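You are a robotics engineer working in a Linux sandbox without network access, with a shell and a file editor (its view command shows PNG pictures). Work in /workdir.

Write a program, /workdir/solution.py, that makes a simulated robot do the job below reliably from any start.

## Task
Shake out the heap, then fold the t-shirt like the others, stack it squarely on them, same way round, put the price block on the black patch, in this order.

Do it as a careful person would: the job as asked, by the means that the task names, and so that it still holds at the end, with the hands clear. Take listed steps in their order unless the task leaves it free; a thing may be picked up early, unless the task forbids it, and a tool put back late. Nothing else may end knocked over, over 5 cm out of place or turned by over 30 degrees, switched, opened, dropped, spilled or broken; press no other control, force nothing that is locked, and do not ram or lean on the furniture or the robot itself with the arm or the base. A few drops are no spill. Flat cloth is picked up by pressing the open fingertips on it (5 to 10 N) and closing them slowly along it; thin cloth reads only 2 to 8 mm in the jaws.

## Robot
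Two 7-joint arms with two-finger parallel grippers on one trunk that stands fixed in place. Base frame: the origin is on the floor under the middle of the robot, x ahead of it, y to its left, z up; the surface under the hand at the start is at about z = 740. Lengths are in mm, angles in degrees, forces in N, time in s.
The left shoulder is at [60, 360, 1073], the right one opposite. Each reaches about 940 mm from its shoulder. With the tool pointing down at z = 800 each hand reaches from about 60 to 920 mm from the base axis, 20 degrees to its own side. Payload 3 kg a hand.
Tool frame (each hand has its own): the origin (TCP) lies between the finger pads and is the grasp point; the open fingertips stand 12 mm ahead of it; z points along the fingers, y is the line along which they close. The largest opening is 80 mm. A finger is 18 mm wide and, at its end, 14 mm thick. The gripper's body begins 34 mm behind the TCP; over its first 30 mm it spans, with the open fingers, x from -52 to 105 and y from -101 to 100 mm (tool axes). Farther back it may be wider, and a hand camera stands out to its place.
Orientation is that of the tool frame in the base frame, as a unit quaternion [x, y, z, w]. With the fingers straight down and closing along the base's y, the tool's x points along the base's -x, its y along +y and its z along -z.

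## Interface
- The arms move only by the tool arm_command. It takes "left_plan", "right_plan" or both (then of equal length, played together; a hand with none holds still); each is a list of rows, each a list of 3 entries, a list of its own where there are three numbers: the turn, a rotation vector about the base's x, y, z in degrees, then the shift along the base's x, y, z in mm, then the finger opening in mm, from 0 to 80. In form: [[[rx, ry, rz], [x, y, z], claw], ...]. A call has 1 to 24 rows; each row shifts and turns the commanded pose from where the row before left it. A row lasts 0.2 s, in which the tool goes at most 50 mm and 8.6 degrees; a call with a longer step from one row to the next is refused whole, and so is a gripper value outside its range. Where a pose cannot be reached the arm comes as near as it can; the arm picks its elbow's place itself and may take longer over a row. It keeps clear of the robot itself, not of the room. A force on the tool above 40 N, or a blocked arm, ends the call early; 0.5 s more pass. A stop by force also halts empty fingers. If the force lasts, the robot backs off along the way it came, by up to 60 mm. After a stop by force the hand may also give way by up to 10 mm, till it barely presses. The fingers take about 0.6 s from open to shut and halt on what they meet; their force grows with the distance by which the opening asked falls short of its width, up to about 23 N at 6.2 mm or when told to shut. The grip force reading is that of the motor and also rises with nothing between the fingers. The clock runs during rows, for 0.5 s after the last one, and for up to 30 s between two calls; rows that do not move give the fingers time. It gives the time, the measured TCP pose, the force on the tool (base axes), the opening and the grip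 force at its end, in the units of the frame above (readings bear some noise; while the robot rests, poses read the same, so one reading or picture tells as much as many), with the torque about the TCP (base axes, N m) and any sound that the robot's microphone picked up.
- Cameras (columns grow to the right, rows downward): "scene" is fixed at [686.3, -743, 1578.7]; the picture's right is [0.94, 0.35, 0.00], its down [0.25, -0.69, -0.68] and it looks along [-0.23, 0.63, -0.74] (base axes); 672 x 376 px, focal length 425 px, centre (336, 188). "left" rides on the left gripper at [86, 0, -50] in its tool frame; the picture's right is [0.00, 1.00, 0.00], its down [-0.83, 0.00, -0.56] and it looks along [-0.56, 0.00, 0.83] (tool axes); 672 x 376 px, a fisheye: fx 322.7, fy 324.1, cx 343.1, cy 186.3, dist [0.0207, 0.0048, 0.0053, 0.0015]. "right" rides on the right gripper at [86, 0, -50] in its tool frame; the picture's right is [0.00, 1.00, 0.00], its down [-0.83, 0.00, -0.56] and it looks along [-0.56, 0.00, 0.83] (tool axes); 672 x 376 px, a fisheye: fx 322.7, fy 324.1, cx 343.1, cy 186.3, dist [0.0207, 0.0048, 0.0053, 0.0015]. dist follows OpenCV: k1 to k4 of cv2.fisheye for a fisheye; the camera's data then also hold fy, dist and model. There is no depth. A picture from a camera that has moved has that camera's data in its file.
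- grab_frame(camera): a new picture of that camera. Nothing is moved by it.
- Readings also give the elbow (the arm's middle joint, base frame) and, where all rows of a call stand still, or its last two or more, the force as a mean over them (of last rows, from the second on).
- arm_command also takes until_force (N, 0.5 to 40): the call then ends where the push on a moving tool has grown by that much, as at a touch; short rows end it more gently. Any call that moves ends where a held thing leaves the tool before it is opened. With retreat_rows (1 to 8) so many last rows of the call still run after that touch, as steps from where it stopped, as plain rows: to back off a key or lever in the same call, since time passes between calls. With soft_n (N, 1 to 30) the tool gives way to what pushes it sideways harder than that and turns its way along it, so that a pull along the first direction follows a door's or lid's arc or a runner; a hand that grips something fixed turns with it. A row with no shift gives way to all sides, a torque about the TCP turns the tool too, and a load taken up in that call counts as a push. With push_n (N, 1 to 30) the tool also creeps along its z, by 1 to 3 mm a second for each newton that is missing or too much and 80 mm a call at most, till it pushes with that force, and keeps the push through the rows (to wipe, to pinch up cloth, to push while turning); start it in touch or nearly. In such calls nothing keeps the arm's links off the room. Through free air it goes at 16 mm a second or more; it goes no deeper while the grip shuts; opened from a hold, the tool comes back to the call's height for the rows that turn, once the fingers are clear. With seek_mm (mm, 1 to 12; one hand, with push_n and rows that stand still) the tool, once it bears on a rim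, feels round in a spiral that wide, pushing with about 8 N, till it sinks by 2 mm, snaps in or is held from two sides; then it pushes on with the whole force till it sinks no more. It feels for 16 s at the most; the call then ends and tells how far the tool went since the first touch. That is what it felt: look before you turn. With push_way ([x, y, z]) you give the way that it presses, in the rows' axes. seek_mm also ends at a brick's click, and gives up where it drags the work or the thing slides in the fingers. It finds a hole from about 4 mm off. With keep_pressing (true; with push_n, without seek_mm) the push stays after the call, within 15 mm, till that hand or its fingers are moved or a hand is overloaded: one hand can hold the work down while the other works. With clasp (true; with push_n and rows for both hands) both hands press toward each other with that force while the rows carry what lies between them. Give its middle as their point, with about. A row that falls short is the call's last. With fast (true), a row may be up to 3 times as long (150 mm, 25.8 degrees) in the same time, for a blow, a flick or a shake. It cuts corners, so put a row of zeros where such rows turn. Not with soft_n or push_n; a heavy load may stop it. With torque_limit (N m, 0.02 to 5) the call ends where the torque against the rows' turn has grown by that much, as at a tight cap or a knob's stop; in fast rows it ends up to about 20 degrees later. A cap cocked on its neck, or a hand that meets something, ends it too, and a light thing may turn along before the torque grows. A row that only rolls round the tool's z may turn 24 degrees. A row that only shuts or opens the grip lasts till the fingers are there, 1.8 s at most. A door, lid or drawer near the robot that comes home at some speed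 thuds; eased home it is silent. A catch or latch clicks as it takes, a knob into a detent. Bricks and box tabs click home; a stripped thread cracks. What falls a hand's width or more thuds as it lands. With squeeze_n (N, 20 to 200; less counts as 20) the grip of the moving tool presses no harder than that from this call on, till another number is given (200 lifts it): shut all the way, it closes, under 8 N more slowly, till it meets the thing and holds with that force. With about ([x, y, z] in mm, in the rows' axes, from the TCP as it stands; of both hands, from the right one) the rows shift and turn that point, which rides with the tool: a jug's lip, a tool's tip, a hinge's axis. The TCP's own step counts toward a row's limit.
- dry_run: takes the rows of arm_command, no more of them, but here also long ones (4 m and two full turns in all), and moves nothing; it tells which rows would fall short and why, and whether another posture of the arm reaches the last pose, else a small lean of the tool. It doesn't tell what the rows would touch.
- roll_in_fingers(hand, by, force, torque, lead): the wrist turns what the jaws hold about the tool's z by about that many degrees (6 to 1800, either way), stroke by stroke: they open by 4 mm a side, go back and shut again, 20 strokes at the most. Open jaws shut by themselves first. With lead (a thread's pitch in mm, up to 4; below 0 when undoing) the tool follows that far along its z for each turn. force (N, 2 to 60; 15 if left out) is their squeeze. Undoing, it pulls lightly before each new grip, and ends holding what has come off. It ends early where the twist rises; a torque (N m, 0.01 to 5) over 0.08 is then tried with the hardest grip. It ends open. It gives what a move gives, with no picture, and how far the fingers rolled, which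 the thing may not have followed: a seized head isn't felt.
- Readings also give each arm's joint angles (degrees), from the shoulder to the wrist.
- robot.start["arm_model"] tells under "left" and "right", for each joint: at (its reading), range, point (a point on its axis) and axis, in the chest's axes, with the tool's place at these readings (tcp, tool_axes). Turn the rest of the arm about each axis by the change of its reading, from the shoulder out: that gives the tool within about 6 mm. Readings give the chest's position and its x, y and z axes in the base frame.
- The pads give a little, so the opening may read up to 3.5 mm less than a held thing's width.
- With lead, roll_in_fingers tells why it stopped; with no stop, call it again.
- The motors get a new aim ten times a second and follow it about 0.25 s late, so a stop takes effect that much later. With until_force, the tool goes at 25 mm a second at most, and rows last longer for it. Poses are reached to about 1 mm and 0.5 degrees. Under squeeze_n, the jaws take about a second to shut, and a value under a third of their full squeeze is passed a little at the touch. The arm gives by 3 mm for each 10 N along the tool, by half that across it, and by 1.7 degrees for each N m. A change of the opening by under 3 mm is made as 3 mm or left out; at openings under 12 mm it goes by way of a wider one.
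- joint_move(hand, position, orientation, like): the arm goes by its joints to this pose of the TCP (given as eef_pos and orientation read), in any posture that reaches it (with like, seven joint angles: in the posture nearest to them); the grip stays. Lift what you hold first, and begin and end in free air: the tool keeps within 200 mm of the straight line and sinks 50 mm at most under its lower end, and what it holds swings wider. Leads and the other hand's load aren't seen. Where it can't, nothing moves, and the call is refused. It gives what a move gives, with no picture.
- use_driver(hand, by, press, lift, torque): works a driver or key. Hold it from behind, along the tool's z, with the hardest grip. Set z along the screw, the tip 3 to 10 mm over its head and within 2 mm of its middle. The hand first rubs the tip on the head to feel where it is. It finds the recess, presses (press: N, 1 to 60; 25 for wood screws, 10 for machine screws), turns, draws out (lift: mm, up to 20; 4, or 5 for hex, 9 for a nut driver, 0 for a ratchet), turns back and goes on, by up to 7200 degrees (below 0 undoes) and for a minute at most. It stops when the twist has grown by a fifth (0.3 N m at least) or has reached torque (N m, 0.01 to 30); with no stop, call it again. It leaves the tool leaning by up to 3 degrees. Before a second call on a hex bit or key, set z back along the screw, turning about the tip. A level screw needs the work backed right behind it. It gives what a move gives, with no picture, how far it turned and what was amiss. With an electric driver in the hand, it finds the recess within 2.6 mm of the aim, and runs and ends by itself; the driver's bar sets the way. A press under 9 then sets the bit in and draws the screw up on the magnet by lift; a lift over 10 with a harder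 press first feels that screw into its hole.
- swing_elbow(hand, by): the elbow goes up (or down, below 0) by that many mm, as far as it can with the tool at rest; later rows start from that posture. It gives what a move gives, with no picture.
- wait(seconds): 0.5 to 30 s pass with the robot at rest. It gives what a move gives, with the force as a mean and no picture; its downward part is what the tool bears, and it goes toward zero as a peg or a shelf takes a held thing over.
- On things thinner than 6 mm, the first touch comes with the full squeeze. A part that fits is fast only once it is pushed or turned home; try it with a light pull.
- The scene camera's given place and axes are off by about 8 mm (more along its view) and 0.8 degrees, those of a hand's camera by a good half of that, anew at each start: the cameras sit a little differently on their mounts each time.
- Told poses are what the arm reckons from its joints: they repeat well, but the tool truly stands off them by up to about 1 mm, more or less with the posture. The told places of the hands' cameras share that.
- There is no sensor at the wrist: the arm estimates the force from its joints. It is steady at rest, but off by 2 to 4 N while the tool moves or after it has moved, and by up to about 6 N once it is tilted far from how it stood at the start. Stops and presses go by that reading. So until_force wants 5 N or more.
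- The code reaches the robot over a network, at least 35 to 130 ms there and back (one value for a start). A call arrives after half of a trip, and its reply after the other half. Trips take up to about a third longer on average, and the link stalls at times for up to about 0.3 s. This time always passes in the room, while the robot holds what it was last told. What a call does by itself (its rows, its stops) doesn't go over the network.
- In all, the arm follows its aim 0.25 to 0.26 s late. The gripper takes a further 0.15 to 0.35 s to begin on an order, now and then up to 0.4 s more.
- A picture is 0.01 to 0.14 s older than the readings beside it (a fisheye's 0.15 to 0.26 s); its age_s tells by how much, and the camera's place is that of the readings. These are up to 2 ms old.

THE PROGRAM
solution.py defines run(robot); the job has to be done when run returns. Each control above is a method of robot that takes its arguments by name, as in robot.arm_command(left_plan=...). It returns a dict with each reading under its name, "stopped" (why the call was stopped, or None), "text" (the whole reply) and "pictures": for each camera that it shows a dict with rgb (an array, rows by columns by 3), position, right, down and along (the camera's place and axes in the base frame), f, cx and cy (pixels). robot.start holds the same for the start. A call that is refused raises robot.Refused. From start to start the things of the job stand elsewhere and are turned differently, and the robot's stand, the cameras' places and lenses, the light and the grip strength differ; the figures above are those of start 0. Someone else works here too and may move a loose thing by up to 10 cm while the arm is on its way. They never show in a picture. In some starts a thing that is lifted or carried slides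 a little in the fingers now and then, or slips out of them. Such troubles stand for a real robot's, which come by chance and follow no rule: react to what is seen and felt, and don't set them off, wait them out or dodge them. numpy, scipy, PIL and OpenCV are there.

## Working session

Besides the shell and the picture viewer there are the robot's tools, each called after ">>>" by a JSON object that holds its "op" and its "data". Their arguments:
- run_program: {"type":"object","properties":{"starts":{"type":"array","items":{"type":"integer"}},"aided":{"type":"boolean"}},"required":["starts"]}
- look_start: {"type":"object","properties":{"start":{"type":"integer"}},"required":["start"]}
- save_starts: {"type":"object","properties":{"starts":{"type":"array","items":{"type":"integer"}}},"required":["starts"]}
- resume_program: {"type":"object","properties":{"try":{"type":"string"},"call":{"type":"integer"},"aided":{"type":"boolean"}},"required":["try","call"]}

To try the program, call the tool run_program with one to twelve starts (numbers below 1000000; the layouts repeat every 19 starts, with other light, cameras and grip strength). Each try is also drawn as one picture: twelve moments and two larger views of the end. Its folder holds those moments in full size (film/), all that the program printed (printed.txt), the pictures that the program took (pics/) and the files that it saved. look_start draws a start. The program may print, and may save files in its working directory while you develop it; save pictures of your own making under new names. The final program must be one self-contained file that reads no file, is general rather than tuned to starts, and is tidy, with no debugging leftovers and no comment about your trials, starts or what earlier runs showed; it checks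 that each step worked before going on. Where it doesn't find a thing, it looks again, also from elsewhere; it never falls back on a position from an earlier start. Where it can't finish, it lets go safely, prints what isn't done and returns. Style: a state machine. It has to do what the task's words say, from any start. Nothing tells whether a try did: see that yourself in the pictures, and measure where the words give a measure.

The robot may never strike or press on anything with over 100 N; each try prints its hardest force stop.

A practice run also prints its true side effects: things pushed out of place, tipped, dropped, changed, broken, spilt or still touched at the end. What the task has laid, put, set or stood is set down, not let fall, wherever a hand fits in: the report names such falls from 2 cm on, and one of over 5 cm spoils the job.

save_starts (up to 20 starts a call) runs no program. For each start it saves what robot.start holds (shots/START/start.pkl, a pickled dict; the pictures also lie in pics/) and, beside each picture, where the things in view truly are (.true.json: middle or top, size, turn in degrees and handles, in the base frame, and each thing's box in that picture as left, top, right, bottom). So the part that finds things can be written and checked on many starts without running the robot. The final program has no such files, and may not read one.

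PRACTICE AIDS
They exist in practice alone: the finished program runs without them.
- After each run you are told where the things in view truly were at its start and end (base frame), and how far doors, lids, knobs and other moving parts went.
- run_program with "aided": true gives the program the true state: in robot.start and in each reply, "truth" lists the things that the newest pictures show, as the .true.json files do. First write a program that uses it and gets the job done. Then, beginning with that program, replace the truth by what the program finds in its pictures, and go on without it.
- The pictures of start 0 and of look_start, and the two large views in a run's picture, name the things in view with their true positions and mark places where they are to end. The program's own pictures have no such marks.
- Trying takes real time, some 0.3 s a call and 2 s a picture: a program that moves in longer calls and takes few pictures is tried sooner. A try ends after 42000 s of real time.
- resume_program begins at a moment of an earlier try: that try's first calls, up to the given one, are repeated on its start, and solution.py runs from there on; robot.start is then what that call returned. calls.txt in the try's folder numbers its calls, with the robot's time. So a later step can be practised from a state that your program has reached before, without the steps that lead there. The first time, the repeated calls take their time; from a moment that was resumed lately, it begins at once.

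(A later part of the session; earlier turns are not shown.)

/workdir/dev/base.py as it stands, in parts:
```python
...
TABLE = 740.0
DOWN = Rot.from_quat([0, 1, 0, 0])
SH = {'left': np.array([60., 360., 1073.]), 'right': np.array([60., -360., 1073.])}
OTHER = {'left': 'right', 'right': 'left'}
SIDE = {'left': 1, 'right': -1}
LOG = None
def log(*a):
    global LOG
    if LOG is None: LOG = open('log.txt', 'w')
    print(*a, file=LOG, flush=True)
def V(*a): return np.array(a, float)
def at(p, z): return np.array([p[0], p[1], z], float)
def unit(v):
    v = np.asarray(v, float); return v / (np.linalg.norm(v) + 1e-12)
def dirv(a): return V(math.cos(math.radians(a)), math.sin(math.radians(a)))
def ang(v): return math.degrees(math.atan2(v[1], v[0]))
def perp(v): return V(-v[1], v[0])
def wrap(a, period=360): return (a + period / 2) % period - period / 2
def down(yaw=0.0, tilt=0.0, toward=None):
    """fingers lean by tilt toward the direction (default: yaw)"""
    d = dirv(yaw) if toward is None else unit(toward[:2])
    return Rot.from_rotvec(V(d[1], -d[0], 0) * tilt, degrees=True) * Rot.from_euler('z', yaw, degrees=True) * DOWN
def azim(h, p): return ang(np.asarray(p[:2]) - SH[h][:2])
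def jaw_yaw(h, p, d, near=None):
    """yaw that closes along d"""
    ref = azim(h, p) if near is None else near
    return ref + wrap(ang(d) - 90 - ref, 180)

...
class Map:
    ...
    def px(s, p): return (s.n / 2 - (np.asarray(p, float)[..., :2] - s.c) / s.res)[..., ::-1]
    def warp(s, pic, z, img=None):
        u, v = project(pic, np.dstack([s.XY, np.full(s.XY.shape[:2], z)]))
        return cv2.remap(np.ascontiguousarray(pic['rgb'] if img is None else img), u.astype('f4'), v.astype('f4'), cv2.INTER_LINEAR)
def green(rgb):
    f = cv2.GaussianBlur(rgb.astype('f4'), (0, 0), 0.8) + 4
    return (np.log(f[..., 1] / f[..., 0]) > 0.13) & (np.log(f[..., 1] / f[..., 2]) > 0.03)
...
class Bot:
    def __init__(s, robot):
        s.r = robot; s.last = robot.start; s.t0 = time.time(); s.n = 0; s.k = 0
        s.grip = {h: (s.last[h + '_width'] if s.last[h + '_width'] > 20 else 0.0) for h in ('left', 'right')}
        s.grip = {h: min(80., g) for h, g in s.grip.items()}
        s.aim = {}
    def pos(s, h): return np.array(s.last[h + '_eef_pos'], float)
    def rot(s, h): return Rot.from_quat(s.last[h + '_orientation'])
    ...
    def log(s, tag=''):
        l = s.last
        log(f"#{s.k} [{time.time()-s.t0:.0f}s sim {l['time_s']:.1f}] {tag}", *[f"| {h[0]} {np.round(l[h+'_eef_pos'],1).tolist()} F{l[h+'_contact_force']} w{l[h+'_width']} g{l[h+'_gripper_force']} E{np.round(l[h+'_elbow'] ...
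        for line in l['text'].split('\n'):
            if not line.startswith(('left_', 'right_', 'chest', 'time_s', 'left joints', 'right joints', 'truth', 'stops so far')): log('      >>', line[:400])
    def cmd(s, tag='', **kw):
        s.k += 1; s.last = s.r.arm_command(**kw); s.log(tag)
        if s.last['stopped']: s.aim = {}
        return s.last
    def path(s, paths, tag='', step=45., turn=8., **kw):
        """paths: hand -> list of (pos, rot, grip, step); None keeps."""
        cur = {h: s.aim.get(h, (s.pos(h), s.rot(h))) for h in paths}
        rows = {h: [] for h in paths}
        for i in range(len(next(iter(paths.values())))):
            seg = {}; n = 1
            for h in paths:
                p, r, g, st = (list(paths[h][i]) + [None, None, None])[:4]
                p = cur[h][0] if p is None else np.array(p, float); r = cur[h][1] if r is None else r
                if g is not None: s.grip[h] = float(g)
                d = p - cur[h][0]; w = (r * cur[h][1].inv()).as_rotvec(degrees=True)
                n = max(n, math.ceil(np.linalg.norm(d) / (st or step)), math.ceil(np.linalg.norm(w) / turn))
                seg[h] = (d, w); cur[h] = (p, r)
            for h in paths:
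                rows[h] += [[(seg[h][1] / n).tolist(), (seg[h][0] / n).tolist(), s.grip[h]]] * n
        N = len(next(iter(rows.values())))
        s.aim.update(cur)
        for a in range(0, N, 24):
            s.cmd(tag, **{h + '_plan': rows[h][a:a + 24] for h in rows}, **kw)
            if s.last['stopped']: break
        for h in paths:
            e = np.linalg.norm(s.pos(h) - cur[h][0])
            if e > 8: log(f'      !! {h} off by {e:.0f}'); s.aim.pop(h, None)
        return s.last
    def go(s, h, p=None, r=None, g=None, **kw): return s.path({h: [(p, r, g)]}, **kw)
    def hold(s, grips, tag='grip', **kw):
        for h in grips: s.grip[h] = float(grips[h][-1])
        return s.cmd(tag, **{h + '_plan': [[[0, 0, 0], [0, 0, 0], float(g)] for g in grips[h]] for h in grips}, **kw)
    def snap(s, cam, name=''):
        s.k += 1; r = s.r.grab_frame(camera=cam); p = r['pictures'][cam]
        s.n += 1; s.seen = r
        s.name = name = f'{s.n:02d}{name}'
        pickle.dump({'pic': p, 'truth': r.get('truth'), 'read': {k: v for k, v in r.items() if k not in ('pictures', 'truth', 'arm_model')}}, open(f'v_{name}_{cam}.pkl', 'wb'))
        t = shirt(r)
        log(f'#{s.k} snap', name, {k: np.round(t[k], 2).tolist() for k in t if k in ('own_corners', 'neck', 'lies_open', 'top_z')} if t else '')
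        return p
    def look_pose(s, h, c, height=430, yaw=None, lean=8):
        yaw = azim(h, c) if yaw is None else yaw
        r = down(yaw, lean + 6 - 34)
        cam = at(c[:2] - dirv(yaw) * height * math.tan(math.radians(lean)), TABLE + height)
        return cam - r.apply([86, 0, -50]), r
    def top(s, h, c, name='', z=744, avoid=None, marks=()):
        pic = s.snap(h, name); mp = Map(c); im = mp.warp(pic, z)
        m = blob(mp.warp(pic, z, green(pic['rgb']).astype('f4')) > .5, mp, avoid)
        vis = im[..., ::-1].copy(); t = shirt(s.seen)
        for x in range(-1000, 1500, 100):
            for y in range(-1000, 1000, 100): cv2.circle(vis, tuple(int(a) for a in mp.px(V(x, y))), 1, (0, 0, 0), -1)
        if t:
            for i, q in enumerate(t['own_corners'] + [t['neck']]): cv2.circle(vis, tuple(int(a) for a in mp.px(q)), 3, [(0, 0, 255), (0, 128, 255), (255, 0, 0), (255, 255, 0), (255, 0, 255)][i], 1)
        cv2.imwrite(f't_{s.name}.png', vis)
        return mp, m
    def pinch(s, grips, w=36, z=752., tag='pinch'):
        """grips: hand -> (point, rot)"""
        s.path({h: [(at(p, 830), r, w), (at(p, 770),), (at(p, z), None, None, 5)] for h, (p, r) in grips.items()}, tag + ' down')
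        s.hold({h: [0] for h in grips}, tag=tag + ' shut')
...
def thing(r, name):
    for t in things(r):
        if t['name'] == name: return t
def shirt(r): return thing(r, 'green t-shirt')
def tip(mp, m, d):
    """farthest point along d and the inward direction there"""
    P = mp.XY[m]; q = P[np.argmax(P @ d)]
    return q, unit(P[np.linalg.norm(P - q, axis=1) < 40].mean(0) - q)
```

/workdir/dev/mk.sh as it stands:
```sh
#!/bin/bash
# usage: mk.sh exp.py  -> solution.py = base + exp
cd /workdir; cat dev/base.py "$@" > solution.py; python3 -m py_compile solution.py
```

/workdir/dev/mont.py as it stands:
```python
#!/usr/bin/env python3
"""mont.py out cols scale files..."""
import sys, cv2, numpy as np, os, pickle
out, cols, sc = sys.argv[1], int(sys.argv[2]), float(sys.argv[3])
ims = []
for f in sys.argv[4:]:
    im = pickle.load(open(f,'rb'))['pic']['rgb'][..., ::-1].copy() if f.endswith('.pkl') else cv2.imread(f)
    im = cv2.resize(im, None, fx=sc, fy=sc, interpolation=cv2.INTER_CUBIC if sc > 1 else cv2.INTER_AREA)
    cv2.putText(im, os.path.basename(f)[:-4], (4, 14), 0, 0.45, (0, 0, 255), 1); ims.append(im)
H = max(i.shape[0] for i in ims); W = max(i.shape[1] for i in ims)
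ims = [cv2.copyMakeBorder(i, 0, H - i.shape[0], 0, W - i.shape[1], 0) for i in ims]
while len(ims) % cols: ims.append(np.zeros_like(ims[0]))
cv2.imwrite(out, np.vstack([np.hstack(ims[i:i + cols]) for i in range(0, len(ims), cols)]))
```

View /tmp/m.png

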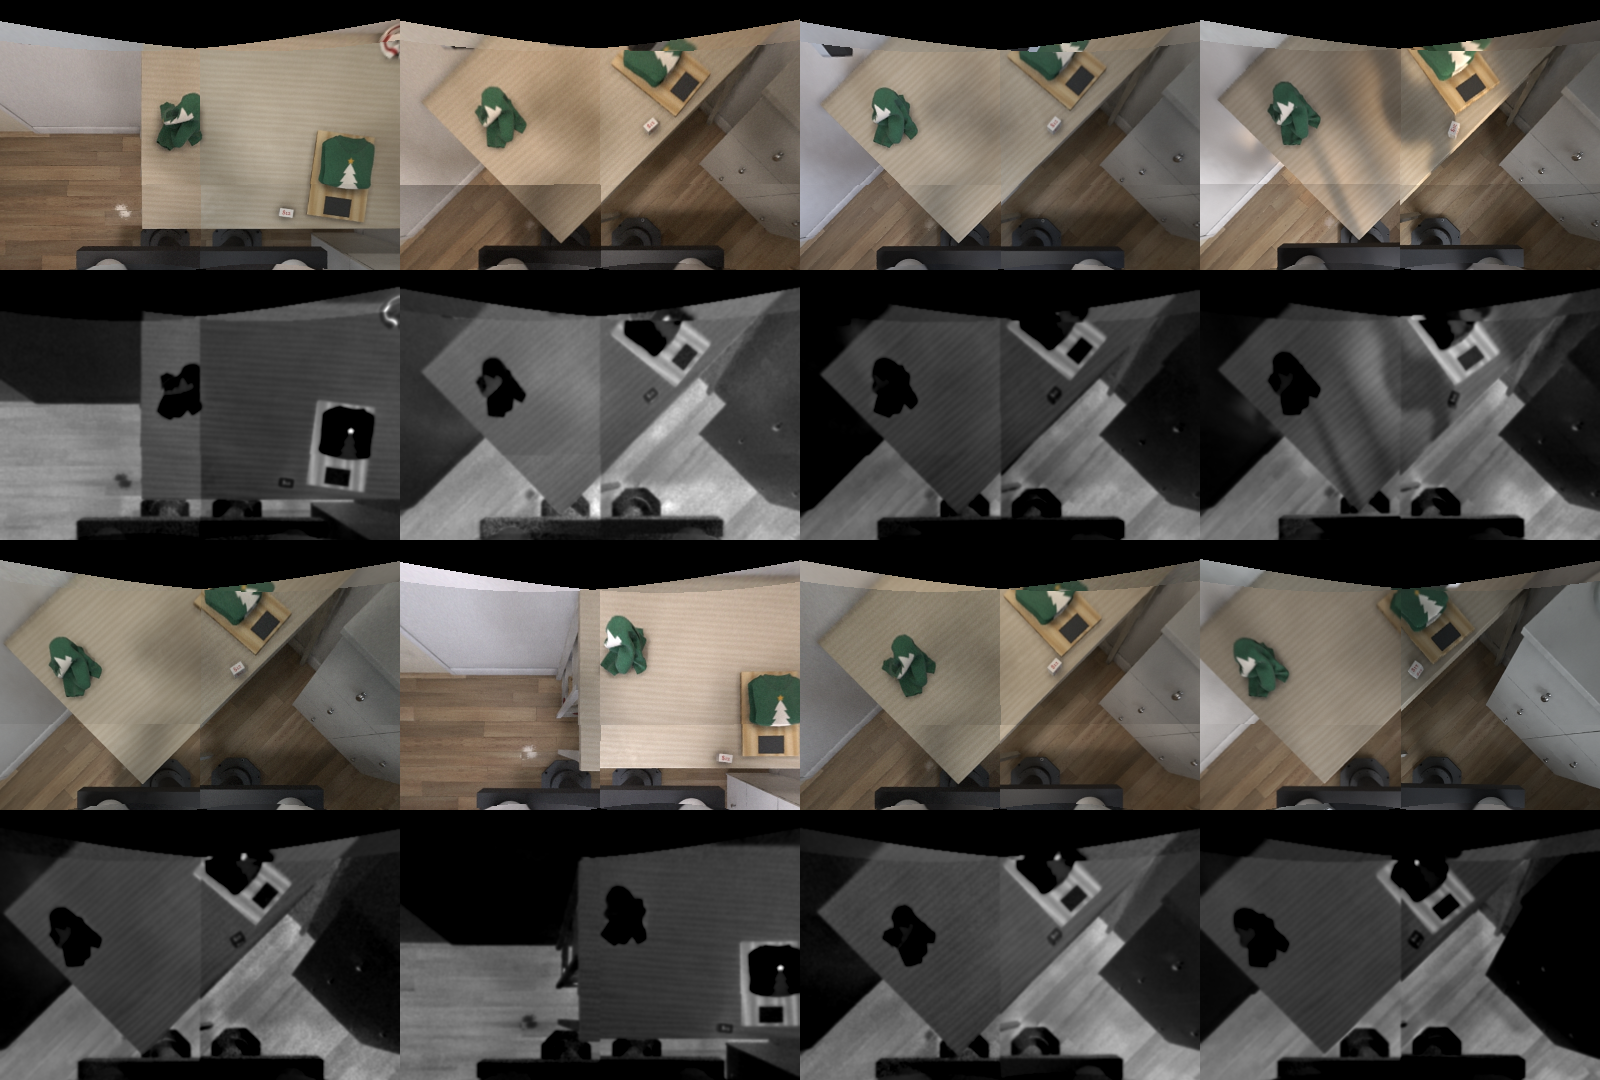

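```bash
cd /workdir; cat > dev/kin.py <<'EOF'

def rodrigues(a, t):
    K = np.array([[0, -a[2], a[1]], [a[2], 0, -a[0]], [-a[1], a[0], 0]])
    return np.eye(3) + math.sin(t) * K + (1 - math.cos(t)) * K @ K
class Arm:
    TOOL = np.array([[0, 0, -207, 55], [0, 0, -130, 50], [0, 70, -65, 40], [0, -70, -65, 40], [0, 0, -65, 50], [86, 0, -50, 28], [0, 0, -10, 25]], float)
    def __init__(s, m, chest):
        s.q0 = np.radians(m['at']); s.lo, s.hi = np.radians(m['range']).T
        s.p = np.array(m['point']) + chest; s.a = np.array([unit(a) for a in m['axis']])
        s.tcp = np.array(m['tcp']) + chest; s.R = Rot.from_matrix(np.array(m['tool_axes']).T).as_matrix()
    def fk(s, q):
        R, t = np.eye(3), np.zeros(3); P, A = [], []
        for p, a, d in zip(s.p, s.a, q - s.q0):
            P.append(R @ p + t); A.append(R @ a)
            R = R @ rodrigues(a, d); t = P[-1] - R @ p
        return R @ s.tcp + t, R @ s.R, np.array(P), np.array(A)
    def follow(s, q, pos, rot, n=4):
        Rg = rot.as_matrix()
        for i in range(n + 1):
            t, R, P, A = s.fk(q)
            D = Rg @ R.T
            e = np.r_[pos - t, 150 * V(D[2, 1] - D[1, 2], D[0, 2] - D[2, 0], D[1, 0] - D[0, 1])]
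            if i == n or np.linalg.norm(e) < .5: break
            J = np.vstack([np.cross(A, t - P).T, 300 * A.T])
            q = np.clip(q + J.T @ np.linalg.solve(J @ J.T + 100 * np.eye(6), e), s.lo + .03, s.hi - .03)
        w = np.linspace(0, 1, 5)[:, None]
        balls = np.vstack([np.c_[P[1] + w * (P[3] - P[1]), [65] * 5], np.c_[P[3] + w * (P[5] - P[3]), [60] * 5], np.c_[t + s.TOOL[:, :3] @ R.T, s.TOOL[:, 3]]])
        return q, np.linalg.norm(e), balls
def gap(a, b): return (np.linalg.norm(a[:, None, :3] - b[None, :, :3], axis=2) - a[:, None, 3] - b[None, :, 3]).min()
def reach(h, p, r):
    """distance shoulder-wrist (max 719)"""
    z = r.apply([0, 0, 1]); d = p - 207 * z - SH[h]; al = d @ z
    return math.hypot(al, np.linalg.norm(d - al * z) - 88)
def pose(h, p, yaw, tilt=0, toward=None, lim=700, most=60):
    """lean outward as far as reach needs"""
    for t in range(0, most + 1, 2):
        r = down(0, t, p[:2] - SH[h][:2]) * DOWN.inv() * down(yaw, tilt, toward)
        if reach(h, p, r) < lim: break
    return p, r
EOF
cat > dev/survey.py <<'EOF'

def logim(rgb, s=0.8): return np.log(cv2.GaussianBlur(rgb.astype('f4'), (0, 0), s) + 4)
def clear_view(pic):
    m = np.ones(pic['rgb'].shape[:2], 'f4'); m[270:, :250] = 0; m[270:, 440:] = 0; m[:3] = m[-3:] = 0; m[:, :25] = m[:, -25:] = 0
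    return m
def find_shirts(pics):
    mp = Map(V(600, 0), 800, 4)
    ok = np.array([mp.warp(p, 770, clear_view(p)) > .99 for p in pics])
    near = np.argmax([o / np.linalg.norm(mp.XY - p['position'][:2] + 1e-3, axis=2) for o, p in zip(ok, pics)], 0)
    pick = lambda L: np.choose(near, L)
    g = pick([mp.warp(p, 770, green(p['rgb']).astype('f4')) for p in pics]) > .5
    warm = []
    for p, o in zip(pics, ok):
        f = mp.warp(p, 754, logim(p['rgb'])); warm.append(f[..., 0] - f[..., 2])
    warm = pick(warm)
    lab, n = ndi.label(ndi.binary_closing(g, iterations=2)); found = []
    for i in range(1, n + 1):
        m = lab == i
        if m.sum() * 16 < 8000: continue
        ring = ndi.binary_dilation(m, iterations=10) & ~ndi.binary_dilation(m, iterations=2)
        found.append((np.percentile(warm[ring], 85) - np.percentile(warm[ring], 25), mp.XY[m]))
    found.sort(key=lambda f: f[0])
    return found[0][1], found[-1][1], [round(float(f[0]), 2) for f in found]
def find_table(pics, inside):
    """rectangle (normals, offsets) of the strongest straight edges in the table's plane round the given points"""
    c = inside.mean(0); mp = Map(c, 800, 4); n = mp.n
    grads = []
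    for p in pics:
        ok = ndi.binary_erosion(mp.warp(p, TABLE, clear_view(p)) > .99, iterations=3)
        f = mp.warp(p, TABLE, logim(p['rgb'])); f = np.dstack([f[..., 1], 2 * (f[..., 0] - f[..., 2])])
        f = cv2.GaussianBlur(f, (0, 0), 1.0)
        grads.append(np.concatenate([-np.gradient(f, axis=0), -np.gradient(f, axis=1)], 2) * ok[..., None])
    best = None
    def sides(a):
        out = []
        for d in (dirv(a), dirv(a + 90)):
            s = np.arange(-760, 760, 4.); t = np.arange(-420, 420, 12.)
            q = mp.px(c + s[:, None, None] * d + t[None, :, None] * perp(d)).astype('f4')
            e = []
            for g in grads:
                r = cv2.remap(g, q[..., 0], q[..., 1], cv2.INTER_LINEAR)
                r = cv2.blur(r[..., :2] * d[0] + r[..., 2:] * d[1], (5, 1))
                e.append(ndi.maximum_filter1d(np.linalg.norm(r, axis=2), 3, axis=0))
            e = np.clip(np.minimum(np.maximum(e[0], e[2]), np.maximum(e[1], e[3])) - .015, 0, .05).mean(1)
            span = (inside - c) @ d
            for sg, lim in ((1, span.max()), (-1, -span.min())):
                w = np.where(sg * s > lim, e, 0); i = np.argmax(w)
                out.append((w[i], sg * d, sg * (s[i] + c @ d)))
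        return out
    score = lambda o: sum(sorted(x[0] for x in o)[-2:])
    a = max(np.arange(0, 90, 3.), key=lambda a: score(sides(a)))
    a = max(a + np.arange(-2, 2.1, 1), key=lambda a: score(sides(a)))
    return sides(a)
def room(P, edges, spots):
    """distance of points to the table's edge and to things"""
    d = np.min([off - P @ n for _, n, off in edges], 0)
    for c, r in spots: d = np.minimum(d, np.linalg.norm(P - c, axis=-1) - r)
    return d
def work_frame(edges, spots):
    best = []
    g = np.dstack(np.meshgrid(np.arange(350, 800, 10.), np.arange(-500, 500, 10.))).reshape(-1, 2)
    for a in range(-45, 46, 5):
        u, v = dirv(a), dirv(a + 90)
        P = g[:, None] + np.array([s * u + t * v for s in (-200, 0, 200) for t in (-210, 0, 210)])
        m = np.minimum(room(P, edges, spots).min(1), 40)
        for h in SH:
            for s, t, lim in ((190, 100, 790), (150, 210, 790), (0, -60, 780)):
                m = np.minimum(m, lim - np.linalg.norm(g + s * u + SIDE[h] * t * v - SH[h][:2], axis=1))
        m = m - .15 * abs(a) - .02 * np.linalg.norm(g, axis=1)
        best.append((m.max(), g[np.argmax(m)], a))
    return max(best, key=lambda b: b[0])
EOF
cat > /tmp/t.py <<'EOF'
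import sys,glob
exec(open('dev/base.py').read()+open('dev/kin.py').read()+open('dev/survey.py').read())
for i in [1,2,4,5,6,8,10,11,15,16,17,18]:
    D=[pickle.load(open(f,'rb')) for f in sorted(glob.glob(f'runs/006_start{i}/v_*.pkl'))]
    pics=[d['pic'] for d in D]; t0=time.process_time()
    heap,pile,sc=find_shirts(pics)
    e=find_table(pics,np.vstack([heap,pile]))
    blk=[thing(d,'price block') for d in D if thing(d,'price block')][0]['centre']
    w=work_frame(e,[(pile.mean(0),150),(V(*blk[:2]),45)])
    print(i,heap.mean(0).round(),pile.mean(0).round(),sc,[(round(s*1000),round(ang(n)),round(o)) for s,n,o in e],'work',round(w[0]),w[1],w[2],round(time.process_time()-t0,1))
EOF
python3 /tmp/t.py
```

```text
1 [677. 432.] [ 905. -204.] [0.04, 0.38] [(4, 46, 1033), (50, -134, -237), (28, 136, -28), (12, -44, 908)] work 8 [520. 160.] -45 0.8
2 [649.  80.] [ 508. -565.] [0.09, 0.25] [(6, 0, 771), (39, -180, -243), (43, 90, 229), (4, -90, 763)] work 30 [490. -30.] 0 0.7
4 [669. 391.] [ 914. -201.] [0.04, 0.37] [(5, 46, 1034), (50, -134, -230), (28, 136, -30), (10, -44, 922)] work 9 [540. 140.] -45 0.7
5 [668. 418.] [ 941. -186.] [0.04, 0.37] [(6, 45, 1030), (50, -135, -246), (28, 135, -21), (9, -45, 1013)] work 7 [520. 160.] -45 0.7
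6 [793. 172.] [ 515. -434.] [0.04, 0.24] [(1, 0, 931), (46, -180, -171), (34, 90, 329), (6, -90, 535)] work 32 [420.   0.] 0 0.7
8 [685. 418.] [ 940. -179.] [0.05, 0.41] [(5, 45, 1049), (48, -135, -253), (27, 135, -26), (6, -45, 1066)] work 2 [550. 140.] -45 0.7
10 [638. 491.] [ 922. -129.] [0.03, 0.38] [(3, 45, 1076), (50, -135, -288), (22, 135, 26), (10, -45, 862)] work -14 [530. 180.] -45 0.7
11 [738. 159.] [ 545. -469.] [0.03, 0.26] [(2, 0, 864), (44, -180, -248), (41, 90, 326), (4, -90, 666)] work 30 [490.  50.] 0 0.7
15 [636. 398.] [ 921. -171.] [0.03, 0.37] [(9, 45, 1041), (50, -135, -233), (28, 135, -17), (7, -45, 921)] work 13 [510. 160.] -45 0.7
16 [ 708. -108.] [ 517. -670.] [0.04, 0.3] [(1, 0, 831), (30, -180, -155), (40, 90, 78), (0, -90, 878)] work 31 [ 400. -180.] 0 0.7
17 [640. 357.] [ 927. -173.] [0.03, 0.37] [(6, 44, 1056), (50, -136, -256), (29, 134, -6), (11, -46, 874)] work 2 [550. 140.] -45 0.7
18 [636. 540.] [893. -66.] [0.03, 0.3] [(2, 43, 1138), (49, -137, -358), (7, 133, 84), (8, -47, 764)] work -49 [580. 180.] -45 0.7
```

```bash
cd /workdir; python3 - <<'EOF'
s=open('dev/survey.py').read()
s=s.replace("""    grads = []
""","""    grads = []; seen = []
""")
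s=s.replace("""iterations=3)
        f = mp.warp(p, TABLE""","""iterations=3) & (mp.XY[..., 0] > 195); seen.append(ok.astype('f4'))
        f = mp.warp(p, TABLE""")
s=s.replace("""for g in grads:""","""for g, ok in zip(grads, seen):""")
s=s.replace("""e.append(ndi.maximum_filter1d(np.linalg.norm(r, axis=2), 3, axis=0))""","""e.append(np.where(cv2.remap(ok, q[..., 0], q[..., 1], 0) > 0, ndi.maximum_filter1d(np.linalg.norm(r, axis=2), 3, axis=0), np.inf))""")
s=s.replace("""e = np.clip(np.minimum(np.maximum(e[0], e[2]), np.maximum(e[1], e[3])) - .015, 0, .05).mean(1)""","""e = np.min(e, 0); e = np.clip(np.where(np.isinf(e), 0, e) - .015, 0, .05).mean(1)""")
s=s.replace("    return sides(a)\n","    return [e for e in sides(a) if e[0] > .012]\n")
s=s.replace("for s in (-200, 0, 200) for t in (-210, 0, 210)])","for s in (-190, 0, 190) for t in (-190, 0, 190)])")
s+='''
def cloth(pic, mp, z=744, near=None):
    """the shirt's outline in a map, and its print"""
    g = mp.warp(pic, z, green(pic['rgb']).astype('f4')) > .5
    g = cv2.morphologyEx(g.astype('u1'), cv2.MORPH_OPEN, np.ones((2, 2), 'u1')) > 0
    if near is not None: g &= near
    lab, n = ndi.label(ndi.binary_dilation(g, iterations=4))
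    g &= lab == 1 + np.argmax(np.bincount(lab[g])[1:])
    dist = ndi.distance_transform_edt(~g) * mp.res
    hull = ndi.binary_fill_holes(ndi.distance_transform_edt(dist < 50) * mp.res > 50)
    f = mp.warp(pic, z, logim(pic['rgb'])); warm = f[..., 0] - f[..., 2]
    ring = (dist > 20) & (dist < 50) & (f[..., 1] > 2)
    white = hull & ~g & (warm < np.median(warm[ring]) - .08) & (f[..., 1] > np.median(f[..., 1][g]) + .55)
    white = ndi.binary_opening(white, iterations=2)
    m = ndi.binary_fill_holes(ndi.binary_closing(g | white, iterations=2))
    return m, white
def corners(mp, m, radius=30, most=.36):
    k = int(radius / mp.res); disk = (np.hypot(*np.mgrid[-k:k + 1, -k:k + 1]) <= k).astype('f4')
    frac = np.where(m & ~ndi.binary_erosion(m), cv2.filter2D(m.astype('f4'), -1, disk / disk.sum()), 1)
    P = mp.XY[m]; out = []
    while frac.min() < most:
        i = np.unravel_index(np.argmin(frac), frac.shape); q = mp.XY[i]
        out.append((q, unit(P[np.linalg.norm(P - q, axis=1) < 40].mean(0) - q), float(frac[i])))
        frac[np.linalg.norm(mp.XY - q, axis=2) < 35] = 1
    return out
'''
open('dev/survey.py','w').write(s)
s=open('dev/base.py').read()
s=s.replace("        s.aim = {}\n    def pos","        s.aim = {}; s.arm = {h: Arm(robot.start['arm_model'][h], V(0, 0, 1073)) for h in SH}\n    def pos")
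s=s.replace("""        s.aim.update(cur)
""","""        s.vet(rows, tag)
        s.aim.update(cur)
""")
s=s.replace("""            if s.last['stopped']: break
""","""            if s.last['stopped']:
                if 'until_force' in kw: return s.last
                raise RuntimeError(tag + s.last['stopped'])
""")
s=s.replace("if e > 8: log(f'      !! {h} off by {e:.0f}'); s.aim.pop(h, None)","if e > 15: raise RuntimeError(f'{tag} {h} off by {e:.0f}')")
s=s.replace("    def go(s,","""    def vet(s, rows, tag):
        q = {h: np.radians(s.last[h + '_joint angles']) for h in SH}; cur = {h: s.aim.get(h, (s.pos(h), s.rot(h))) for h in SH}
        balls = {h: s.arm[h].follow(q[h], *cur[h])[2] for h in SH}; least = 999
        for i in range(len(next(iter(rows.values())))):
            for h in rows:
                cur[h] = (cur[h][0] + rows[h][i][1], Rot.from_rotvec(rows[h][i][0], degrees=True) * cur[h][1])
                q[h], e, balls[h] = s.arm[h].follow(q[h], *cur[h], n=8)
                if e > 6: raise RuntimeError(f'{tag}: {h} cannot reach row {i} {cur[h][0].round()} e={e:.0f} q={np.degrees(q[h]).round()}')
            least = min(least, gap(balls['left'], balls['right']))
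            if least < 5: raise RuntimeError(f'{tag}: arms meet in row {i}')
        if least < 60: log(f'      gap {least:.0f}')
    def go(s,""")
s=s[:s.index("    def top(s")]+'''    def top(s, h, c, name='', z=744, avoid=None):
        pic = s.snap(h, name); mp = Map(c)
        m, w = cloth(pic, mp, z, None if avoid is None else np.linalg.norm(mp.XY - avoid[:2], axis=2) > 150)
        s.vis = mp.warp(pic, z)[..., ::-1].copy(); t = shirt(s.seen); s.mp = mp
        for x in range(-1000, 1500, 100):
            for y in range(-1000, 1000, 100): s.mark(V(x, y), (0, 0, 0), 1)
        if t:
            for i, q in enumerate(t['own_corners'] + [t['neck']]): s.mark(q, [(0, 0, 255), (0, 128, 255), (255, 0, 0), (255, 255, 0), (255, 0, 255)][i], 3)
        s.mark()
        return mp, m, w
    def mark(s, q=None, col=(0, 255, 255), r=6):
        if q is not None: cv2.circle(s.vis, tuple(int(a) for a in s.mp.px(q)), r, col, 1)
        if r == 6: cv2.imwrite(f't_{s.name}.png', s.vis)
'''+s[s.index("    def pinch(s"):]
s=s.replace("s.r = robot;","s.r = robot; robot.start.setdefault('arm_model', pickle.loads(bytes.fromhex(MODEL)));")
import pickle
m=pickle.load(open('shots/0/start.pkl','rb'))['arm_model']
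s=s.replace("LOG = None\n","LOG = None\nMODEL = '%s'\n"%pickle.dumps(m).hex())
open('dev/base.py','w').write(s)
EOF
sed -i 's#cat dev/base.py#cat dev/base.py dev/kin.py dev/survey.py#' dev/mk.sh; python3 /tmp/t.py
cat > dev/e6.py <<'EOF'
def survey(b):
    b.path({h: [(V(440, 250 * SIDE[h], 1200), down(0))] for h in SH}); pics = [b.snap(h, 'far') for h in SH]; blk = thing(b.seen, 'price block')
    b.path({h: [(V(400, 250 * SIDE[h], 1200), down(0, -25))] for h in SH}); pics += [b.snap(h, 'near') for h in SH]
    blk = blk or thing(b.seen, 'price block')
    heap, pile, _ = find_shirts(pics); edges = find_table(pics, np.vstack([heap, pile]))
    _, C, a = work_frame(edges, [(pile.mean(0), 150), (V(*blk['centre'][:2]), 45)])
    log('frame', C, a, heap.mean(0), pile.mean(0))
    return heap.mean(0), pile.mean(0), C, a, pics
def park(h, pile):
    a = min(0, azim('right', pile)) if h == 'right' else 10
    return at(SH[h][:2] + dirv(a) * 390, 1020), down(a)
def two_hand_lay(b, C, a, pile, name):
    u, v = dirv(a), dirv(a + 90)
    L = np.linalg.norm((b.pos('left') - b.pos('right'))) / 2; log('half span', L)
    yaw = {h: b.yaw(h) for h in SH}
    turn = wrap(a + 90 - ang(b.pos('left') - b.pos('right')))
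    yaw = {h: float(np.clip(yaw[h] + turn, *sorted((a + 20 * SIDE[h], a - 90 * SIDE[h])))) for h in SH}
    def both(x, z, st=None): return {h: (*pose(h, at(C + u * x + v * SIDE[h] * L, z), yaw[h]), None, st) for h in SH}
    def seq(*w): return {h: [x[h] for x in w] for h in SH}
    b.path(seq({h: (at(b.pos(h), 900),) for h in SH}, both(40, 1150)), 'up')
    b.snap('scene', 'hang')
    hi, lo = both(40, 1220), both(40, 1130)
    b.path(seq(hi, hi, lo, lo, hi, hi, lo), 'shake', step=140, fast=True)
    b.path(seq(both(200, 1110), both(150, 1020), both(-100, 800), both(-180, 770)), 'lay')
    b.hold({h: [40] for h in SH})
    h = min(SH, key=lambda h: np.linalg.norm(C - SH[h][:2])); o = OTHER[h]
    b.path({h: [(at(b.pos(h), 860),), (at(b.pos(h), 1100), down(azim(h, C))), (*b.look_pose(h, C), 80)], o: [(at(b.pos(o), 860),), park(o, pile), park(o, pile)]})
    return b.top(h, C, name, avoid=pile)
def run(robot):
    b = Bot(robot)
    heap, pile, C, a, pics = survey(b); u, v = dirv(a), dirv(a + 90)
    h = min(SH, key=lambda h: np.linalg.norm(C - SH[h][:2])); o = OTHER[h]; sd = SIDE[h]
    b.path({h: [b.look_pose(h, heap, 380, lean=14)], o: [park(o, pile)]})
    mp, m, _ = b.top(h, heap, 'heap', avoid=pile)
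    for p in pics:
        seen = mp.warp(p, 744, clear_view(p)) > .99
        if seen[m].mean() > .9: m &= ndi.binary_dilation(cloth(p, mp, near=np.linalg.norm(mp.XY - heap, axis=2) < 220)[0], iterations=4) | ~seen
    c = mp.XY[m].mean(0)
    cs = [k for k in corners(mp, m) if np.linalg.norm(k[0] - SH[h][:2]) < 790]
    for k in cs: b.mark(k[0], r=4); log(k, np.linalg.norm(k[0] - c))
    q, d, _ = max(cs, key=lambda k: np.linalg.norm(k[0] - c) - 200 * k[2]); b.mark(q)
    p = q + d * 8
    b.pinch({h: (p, down(jaw_yaw(h, p, d)))})
    T = C - v * sd * 130 + u * 20; yaw = a - 50 * sd
    b.path({h: [(at(p * .8 + T * .2, 980),), pose(h, at(T + v * sd * 30, 1230), yaw), pose(h, at(T - v * sd * 20, 1190), yaw), pose(h, at(T + v * sd * 60, 1080), yaw), pose(h, at(T + v * sd * 340, 830), yaw), pose(h, at(T + v * sd * 400, 790), yaw)]}, 'strip')
    b.go(o, *b.look_pose(o, T + v * sd * 30, 350, lean=15), 80)
    mp, m, _ = b.top(o, C, 'strip', avoid=pile)
    q, d = tip(mp, m, -v * sd); b.mark(q); p = q + d * 8
    b.pinch({o: pose(o, at(p, 752), jaw_yaw(o, p, d, a + 45 * sd))})
    two_hand_lay(b, C, a, pile, 'laid')
EOF
dev/mk.sh dev/e6.py
```

```text
1 [677. 432.] [ 905. -204.] [0.04, 0.38] [(39, 45, 1042), (50, -135, -246), (46, 135, -21), (21, -45, 909)] work 16 [530. 140.] -45 0.8
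2 [649.  80.] [ 508. -565.] [0.09, 0.25] [(28, 0, 1047), (50, -180, -243), (45, 90, 229), (14, -90, 687)] work 30 [480. -10.] 0 0.6
4 [669. 391.] [ 914. -201.] [0.04, 0.37] [(26, 45, 1039), (50, -135, -239), (44, 135, -23), (20, -45, 915)] work 20 [510. 150.] -45 0.7
5 [668. 418.] [ 941. -186.] [0.04, 0.37] [(42, 46, 1029), (50, -134, -237), (47, 136, -28), (20, -44, 928)] work 16 [530. 140.] -45 0.7
6 [793. 172.] [ 515. -434.] [0.04, 0.24] [(35, 0, 1051), (50, -180, -251), (38, 90, 329), (16, -90, 535)] work 30 [490.  50.] 0 0.7
8 [685. 418.] [ 940. -179.] [0.05, 0.41] [(37, 45, 1069), (46, -135, -253), (46, 135, -22), (13, -45, 910)] work 14 [510. 160.] -45 0.7
10 [638. 491.] [ 922. -129.] [0.03, 0.38] [(35, 45, 1080), (50, -135, -288), (47, 135, 26), (21, -45, 862)] work -5 [550. 150.] -45 0.7
11 [738. 159.] [ 545. -469.] [0.03, 0.26] [(37, 0, 1036), (50, -180, -248), (45, 90, 326), (20, -90, 594)] work 30 [480.  30.] 0 0.7
15 [636. 398.] [ 921. -171.] [0.03, 0.37] [(48, 44, 1046), (50, -136, -242), (45, 134, -6), (16, -46, 894)] work 19 [530. 130.] -45 0.6
16 [ 708. -108.] [ 517. -670.] [0.04, 0.3] [(30, 0, 1035), (50, -180, -239), (44, 90, 78), (20, -90, 798)] work 30 [ 470. -160.] 0 0.7
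17 [640. 357.] [ 927. -173.] [0.03, 0.37] [(38, 45, 1051), (50, -135, -243), (46, 135, -16), (20, -45, 892)] work 17 [500. 160.] -45 0.7
18 [636. 540.] [893. -66.] [0.03, 0.3] [(39, 44, 1136), (50, -136, -348), (35, 134, 100), (13, -46, 792)] work -34 [570. 170.] -45 0.7
```

>>> {"op": "run_program", "data": {"starts": [0,2,11,16,8,18], "aided": true}}

```text
start 0: the program ran to its end; ended at 41 s after 23 calls; force stops 0; side effects: none; picture: runs/007_start0/film.png
truly, at the start (base frame, mm): green t-shirt middle [748.0, 158.0, 775.0], its own corners (two of the hem, then the upper outer ends) [[649.0, 172.0, 742.0], [728.0, 127.0, 741.0], [791.0, 66.0, 741.0], [750.0, 262.0, 741.0]], the middle of its top edge [853.0, 161.0, 748.0], 23% lying open; price block middle [343.0, -235.0, 755.0], turned -92.0 degrees; black patch top [413.0, -412.0, 754.0], turned -90.0 degrees; folded green t-shirt middle [578.0, -417.0, 782.0], turned -89.0 degrees; pine display board middle [533.0, -413.0, 747.0], turned -90.0 degrees; folded green t-shirt middle [584.0, -411.0, 762.0], turned -92.0 degrees
truly, at the end (base frame, mm): green t-shirt middle [442.0, 41.0, 749.0], its own corners (two of the hem, then the upper outer ends) [[615.0, 195.0, 744.0], [630.0, -92.0, 748.0], [328.0, -162.0, 751.0], [356.0, 244.0, 750.0]], the middle of its top edge [343.0, 45.0, 742.0], 77% lying open; price block middle [343.0, -235.0, 755.0], turned -92.0 degrees; black patch top [413.0, -412.0, 754.0], turned -90.0 degrees; folded green t-shirt middle [578.0, -417.0, 782.0], turned -89.0 degrees; pine display board middle [533.0, -413.0, 747.0], turned -90.0 degrees; folded green t-shirt middle [584.0, -411.0, 762.0], turned -92.0 degrees

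start 2: the program crashed; ended at 37 s after 21 calls; force stops 0; side effects: tee is still touched; picture: runs/007_start2/film.png
truly, at the start (base frame, mm): green t-shirt middle [664.0, 80.0, 775.0], its own corners (two of the hem, then the upper outer ends) [[580.0, 27.0, 742.0], [669.0, 44.0, 741.0], [756.0, 38.0, 741.0], [599.0, 161.0, 741.0]], the middle of its top edge [743.0, 150.0, 748.0], 23% lying open; price block middle [315.0, -329.0, 755.0], turned -98.0 degrees; black patch top [337.0, -526.0, 754.0], turned -98.0 degrees; folded green t-shirt middle [499.0, -553.0, 782.0], turned -97.0 degrees; pine display board middle [455.0, -543.0, 747.0], turned -98.0 degrees; folded green t-shirt middle [504.0, -549.0, 762.0], turned -99.0 degrees
truly, at the end (base frame, mm): green t-shirt middle [388.0, -15.0, 746.0], its own corners (two of the hem, then the upper outer ends) [[564.0, -157.0, 742.0], [561.0, 126.0, 750.0], [308.0, 196.0, 765.0], [299.0, -216.0, 752.0]], the middle of its top edge [390.0, -7.0, 746.0], 71% lying open; price block middle [315.0, -329.0, 755.0], turned -98.0 degrees; black patch top [337.0, -526.0, 754.0], turned -98.0 degrees; pine display board middle [455.0, -543.0, 747.0], turned -98.0 degrees; folded green t-shirt middle [504.0, -549.0, 762.0], turned -99.0 degrees; folded green t-shirt middle [499.0, -553.0, 782.0], turned -97.0 degrees
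Traceback (most recent call last):
  File "solution.py", line 352, in run
    two_hand_lay(b, C, a, pile, 'laid')
    ~~~~~~~~~~~~^^^^^^^^^^^^^^^^^^^^^^^
  File "solution.py", line 329, in two_hand_lay
    b.path({h: [(at(b.pos(h), 860),), (at(b.pos(h), 1100), down(azim(h, C))), (*b.look_pose(h, C), 80)], o: [(at(b.pos(o), 860),), park(o, pile), park(o, pile)]})
    ~~~~~~^^^^^^^^^^^^^^^^^^^^^^^^^^^^^^^^^^^^^^^^^^^^^^^^^^^^^^^^^^^^^^^^^^^^^^^^^^^^^^^^^^^^^^^^^^^^^^^^^^^^^^^^^^^^^^^^^^^^^^^^^^^^^^^^^^^^^^^^^^^^^^^^^^^^^^^^
  File "solution.py", line 101, in path
    s.vet(rows, tag)
    ~~~~~^^^^^^^^^^^
  File "solution.py", line 119, in vet
    if e > 6: raise RuntimeError(f'{tag}: {h} cannot reach row {i} {cur[h][0].round()} e={e:.0f} q={np.degrees(q[h]).round()}')
              ^^^^^^^^^^^^^^^^^^^^^^^^^^^^^^^^^^^^^^^^^^^^^^^^^^^^^^^^^^^^^^^^^^^^^^^^^^^^^^^^^^^^^^^^^^^^^^^^^^^^^^^^^^^^^^^^^
RuntimeError: : right cannot reach row 0 [ 300. -212.  800.] e=37 q=[ 14.   2.  15. 172.  -8.   3. -11.]

start 11: the program crashed; ended at 31 s after 19 calls; force stops 0; side effects: tee is still touched; picture: runs/007_start11/film.png
truly, at the start (base frame, mm): green t-shirt middle [747.0, 156.0, 775.0], its own corners (two of the hem, then the upper outer ends) [[647.0, 149.0, 742.0], [734.0, 122.0, 741.0], [808.0, 75.0, 741.0], [728.0, 258.0, 741.0]], the middle of its top edge [849.0, 179.0, 748.0], 22% lying open; price block middle [296.0, -247.0, 755.0], turned -76.0 degrees; black patch top [383.0, -473.0, 754.0], turned -84.0 degrees; folded green t-shirt middle [548.0, -461.0, 782.0], turned -83.0 degrees; folded green t-shirt middle [553.0, -452.0, 762.0], turned -86.0 degrees; pine display board middle [503.0, -461.0, 747.0], turned -84.0 degrees
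truly, at the end (base frame, mm): green t-shirt middle [517.0, 41.0, 1000.0], its own corners (two of the hem, then the upper outer ends) [[524.0, 191.0, 829.0], [516.0, -74.0, 811.0], [520.0, -171.0, 1121.0], [519.0, 232.0, 1112.0]], the middle of its top edge [481.0, 25.0, 1027.0], 21% lying open; price block middle [296.0, -247.0, 755.0], turned -76.0 degrees; black patch top [383.0, -473.0, 754.0], turned -84.0 degrees
Traceback (most recent call last):
  File "solution.py", line 352, in run
    two_hand_lay(b, C, a, pile, 'laid')
    ~~~~~~~~~~~~^^^^^^^^^^^^^^^^^^^^^^^
  File "solution.py", line 326, in two_hand_lay
    b.path(seq(both(200, 1110), both(150, 1020), both(-100, 800), both(-180, 770)), 'lay')
    ~~~~~~^^^^^^^^^^^^^^^^^^^^^^^^^^^^^^^^^^^^^^^^^^^^^^^^^^^^^^^^^^^^^^^^^^^^^^^^^^^^^^^^
  File "solution.py", line 101, in path
    s.vet(rows, tag)
    ~~~~~^^^^^^^^^^^
  File "solution.py", line 119, in vet
    if e > 6: raise RuntimeError(f'{tag}: {h} cannot reach row {i} {cur[h][0].round()} e={e:.0f} q={np.degrees(q[h]).round()}')
              ^^^^^^^^^^^^^^^^^^^^^^^^^^^^^^^^^^^^^^^^^^^^^^^^^^^^^^^^^^^^^^^^^^^^^^^^^^^^^^^^^^^^^^^^^^^^^^^^^^^^^^^^^^^^^^^^^
RuntimeError: lay: left cannot reach row 16 [300. 231. 770.] e=30 q=[ 30.  11.  -3. 172.  -6.  -6. -20.]

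start 16: the program crashed; ended at 39 s after 21 calls; force stops 0; side effects: none; picture: runs/007_start16/film.png
truly, at the start (base frame, mm): green t-shirt middle [713.0, -103.0, 775.0], its own corners (two of the hem, then the upper outer ends) [[622.0, -144.0, 742.0], [713.0, -139.0, 741.0], [798.0, -157.0, 741.0], [659.0, -14.0, 741.0]], the middle of its top edge [800.0, -44.0, 748.0], 23% lying open; price block middle [294.0, -484.0, 755.0], turned -96.0 degrees; black patch top [345.0, -668.0, 754.0], turned -90.0 degrees; desk lamp middle [-40.0, -981.0, 1088.0], turned -180.0 degrees; top left craft chest drawer middle [-131.0, -959.0, 693.0], slid to 0.0 (shut 0.0, open 343.0)
truly, at the end (base frame, mm): green t-shirt middle [374.0, -148.0, 746.0], its own corners (two of the hem, then the upper outer ends) [[539.0, -8.0, 742.0], [542.0, -278.0, 754.0], [300.0, -362.0, 753.0], [302.0, 59.0, 749.0]], the middle of its top edge [389.0, -153.0, 746.0], 69% lying open; price block middle [294.0, -484.0, 755.0], turned -96.0 degrees; black patch top [345.0, -668.0, 754.0], turned -90.0 degrees; pine display board middle [465.0, -667.0, 747.0], turned -90.0 degrees; folded green t-shirt middle [517.0, -665.0, 762.0], turned -91.0 degrees; folded green t-shirt middle [511.0, -670.0, 782.0], turned -88.0 degrees
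truly, parts that move: top left craft chest drawer slides from 0 (shut) to 343 (open) mm: 0 at the start, 0 to 0 on the way, 0 at the end
Traceback (most recent call last):
  File "solution.py", line 352, in run
    two_hand_lay(b, C, a, pile, 'laid')
    ~~~~~~~~~~~~^^^^^^^^^^^^^^^^^^^^^^^
  File "solution.py", line 329, in two_hand_lay
    b.path({h: [(at(b.pos(h), 860),), (at(b.pos(h), 1100), down(azim(h, C))), (*b.look_pose(h, C), 80)], o: [(at(b.pos(o), 860),), park(o, pile), park(o, pile)]})
    ~~~~~~^^^^^^^^^^^^^^^^^^^^^^^^^^^^^^^^^^^^^^^^^^^^^^^^^^^^^^^^^^^^^^^^^^^^^^^^^^^^^^^^^^^^^^^^^^^^^^^^^^^^^^^^^^^^^^^^^^^^^^^^^^^^^^^^^^^^^^^^^^^^^^^^^^^^^^^^
  File "solution.py", line 101, in path
    s.vet(rows, tag)
    ~~~~~^^^^^^^^^^^
  File "solution.py", line 119, in vet
    if e > 6: raise RuntimeError(f'{tag}: {h} cannot reach row {i} {cur[h][0].round()} e={e:.0f} q={np.degrees(q[h]).round()}')
              ^^^^^^^^^^^^^^^^^^^^^^^^^^^^^^^^^^^^^^^^^^^^^^^^^^^^^^^^^^^^^^^^^^^^^^^^^^^^^^^^^^^^^^^^^^^^^^^^^^^^^^^^^^^^^^^^^
RuntimeError: : right cannot reach row 0 [ 290. -365.  800.] e=63 q=[-70.  -6.  92. 172.  70.   6. -96.]

start 8: the program ran to its end; ended at 48 s after 23 calls; force stops 0; side effects: none; picture: runs/007_start8/film.png
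truly, at the start (base frame, mm): green t-shirt middle [678.0, 419.0, 775.0], its own corners (two of the hem, then the upper outer ends) [[634.0, 330.0, 742.0], [701.0, 391.0, 741.0], [779.0, 432.0, 741.0], [580.0, 454.0, 741.0]], the middle of its top edge [708.0, 520.0, 748.0], 23% lying open; price block middle [631.0, -215.0, 755.0], turned -20.0 degrees; black patch top [800.0, -281.0, 754.0], turned -54.0 degrees; pine display board middle [897.0, -211.0, 747.0], turned -54.0 degrees; folded green t-shirt middle [936.0, -188.0, 782.0], turned -53.0 degrees; folded green t-shirt middle [937.0, -182.0, 762.0], turned -56.0 degrees
truly, at the end (base frame, mm): green t-shirt middle [447.0, 234.0, 747.0], its own corners (two of the hem, then the upper outer ends) [[677.0, 228.0, 742.0], [497.0, 6.0, 747.0], [229.0, 149.0, 752.0], [517.0, 437.0, 751.0]], the middle of its top edge [415.0, 250.0, 742.0], 76% lying open; price block middle [631.0, -215.0, 755.0], turned -20.0 degrees; black patch top [800.0, -281.0, 754.0], turned -54.0 degrees

start 18: the program ran to its end; ended at 53 s after 23 calls; force stops 0; side effects: none; picture: runs/007_start18/film.png
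truly, at the start (base frame, mm): green t-shirt middle [644.0, 549.0, 775.0], its own corners (two of the hem, then the upper outer ends) [[594.0, 463.0, 742.0], [665.0, 520.0, 741.0], [745.0, 555.0, 741.0], [549.0, 590.0, 741.0]], the middle of its top edge [681.0, 647.0, 748.0], 23% lying open; price block middle [629.0, -55.0, 755.0], turned -34.0 degrees; black patch top [764.0, -170.0, 754.0], turned -49.0 degrees; pine display board middle [854.0, -91.0, 747.0], turned -49.0 degrees; folded green t-shirt middle [891.0, -64.0, 782.0], turned -48.0 degrees; folded green t-shirt middle [891.0, -57.0, 762.0], turned -50.0 degrees
truly, at the end (base frame, mm): green t-shirt middle [496.0, 277.0, 750.0], its own corners (two of the hem, then the upper outer ends) [[411.0, 109.0, 755.0], [355.0, 159.0, 744.0], [620.0, 246.0, 759.0], [648.0, 258.0, 760.0]], the middle of its top edge [587.0, 444.0, 758.0], 48% lying open; price block middle [629.0, -55.0, 755.0], turned -34.0 degrees; black patch top [764.0, -170.0, 754.0], turned -49.0 degrees
```

```bash
cd /workdir; grep -h -E ">>|half span|gap" runs/007_*/log.txt | cut -c1-200; dev/mont.py /tmp/m.png 5 1.0 runs/007_start{0,2,16,8,18}/t_*heap.png runs/007_start{0,2,16,8,18}/t_*strip.png runs/007_start{0,8,18}/t_*laid.png; dev/mont.py /tmp/m2.png 3 0.9 runs/007_start{0,11,8}/v_*hang*.pkl
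```

```text
half span 201.62098725083163
half span 200.71051915632125
half span 214.81343649781314
half span 176.62378803547386
half span 201.84586941525458
half span 199.55716599511027
```

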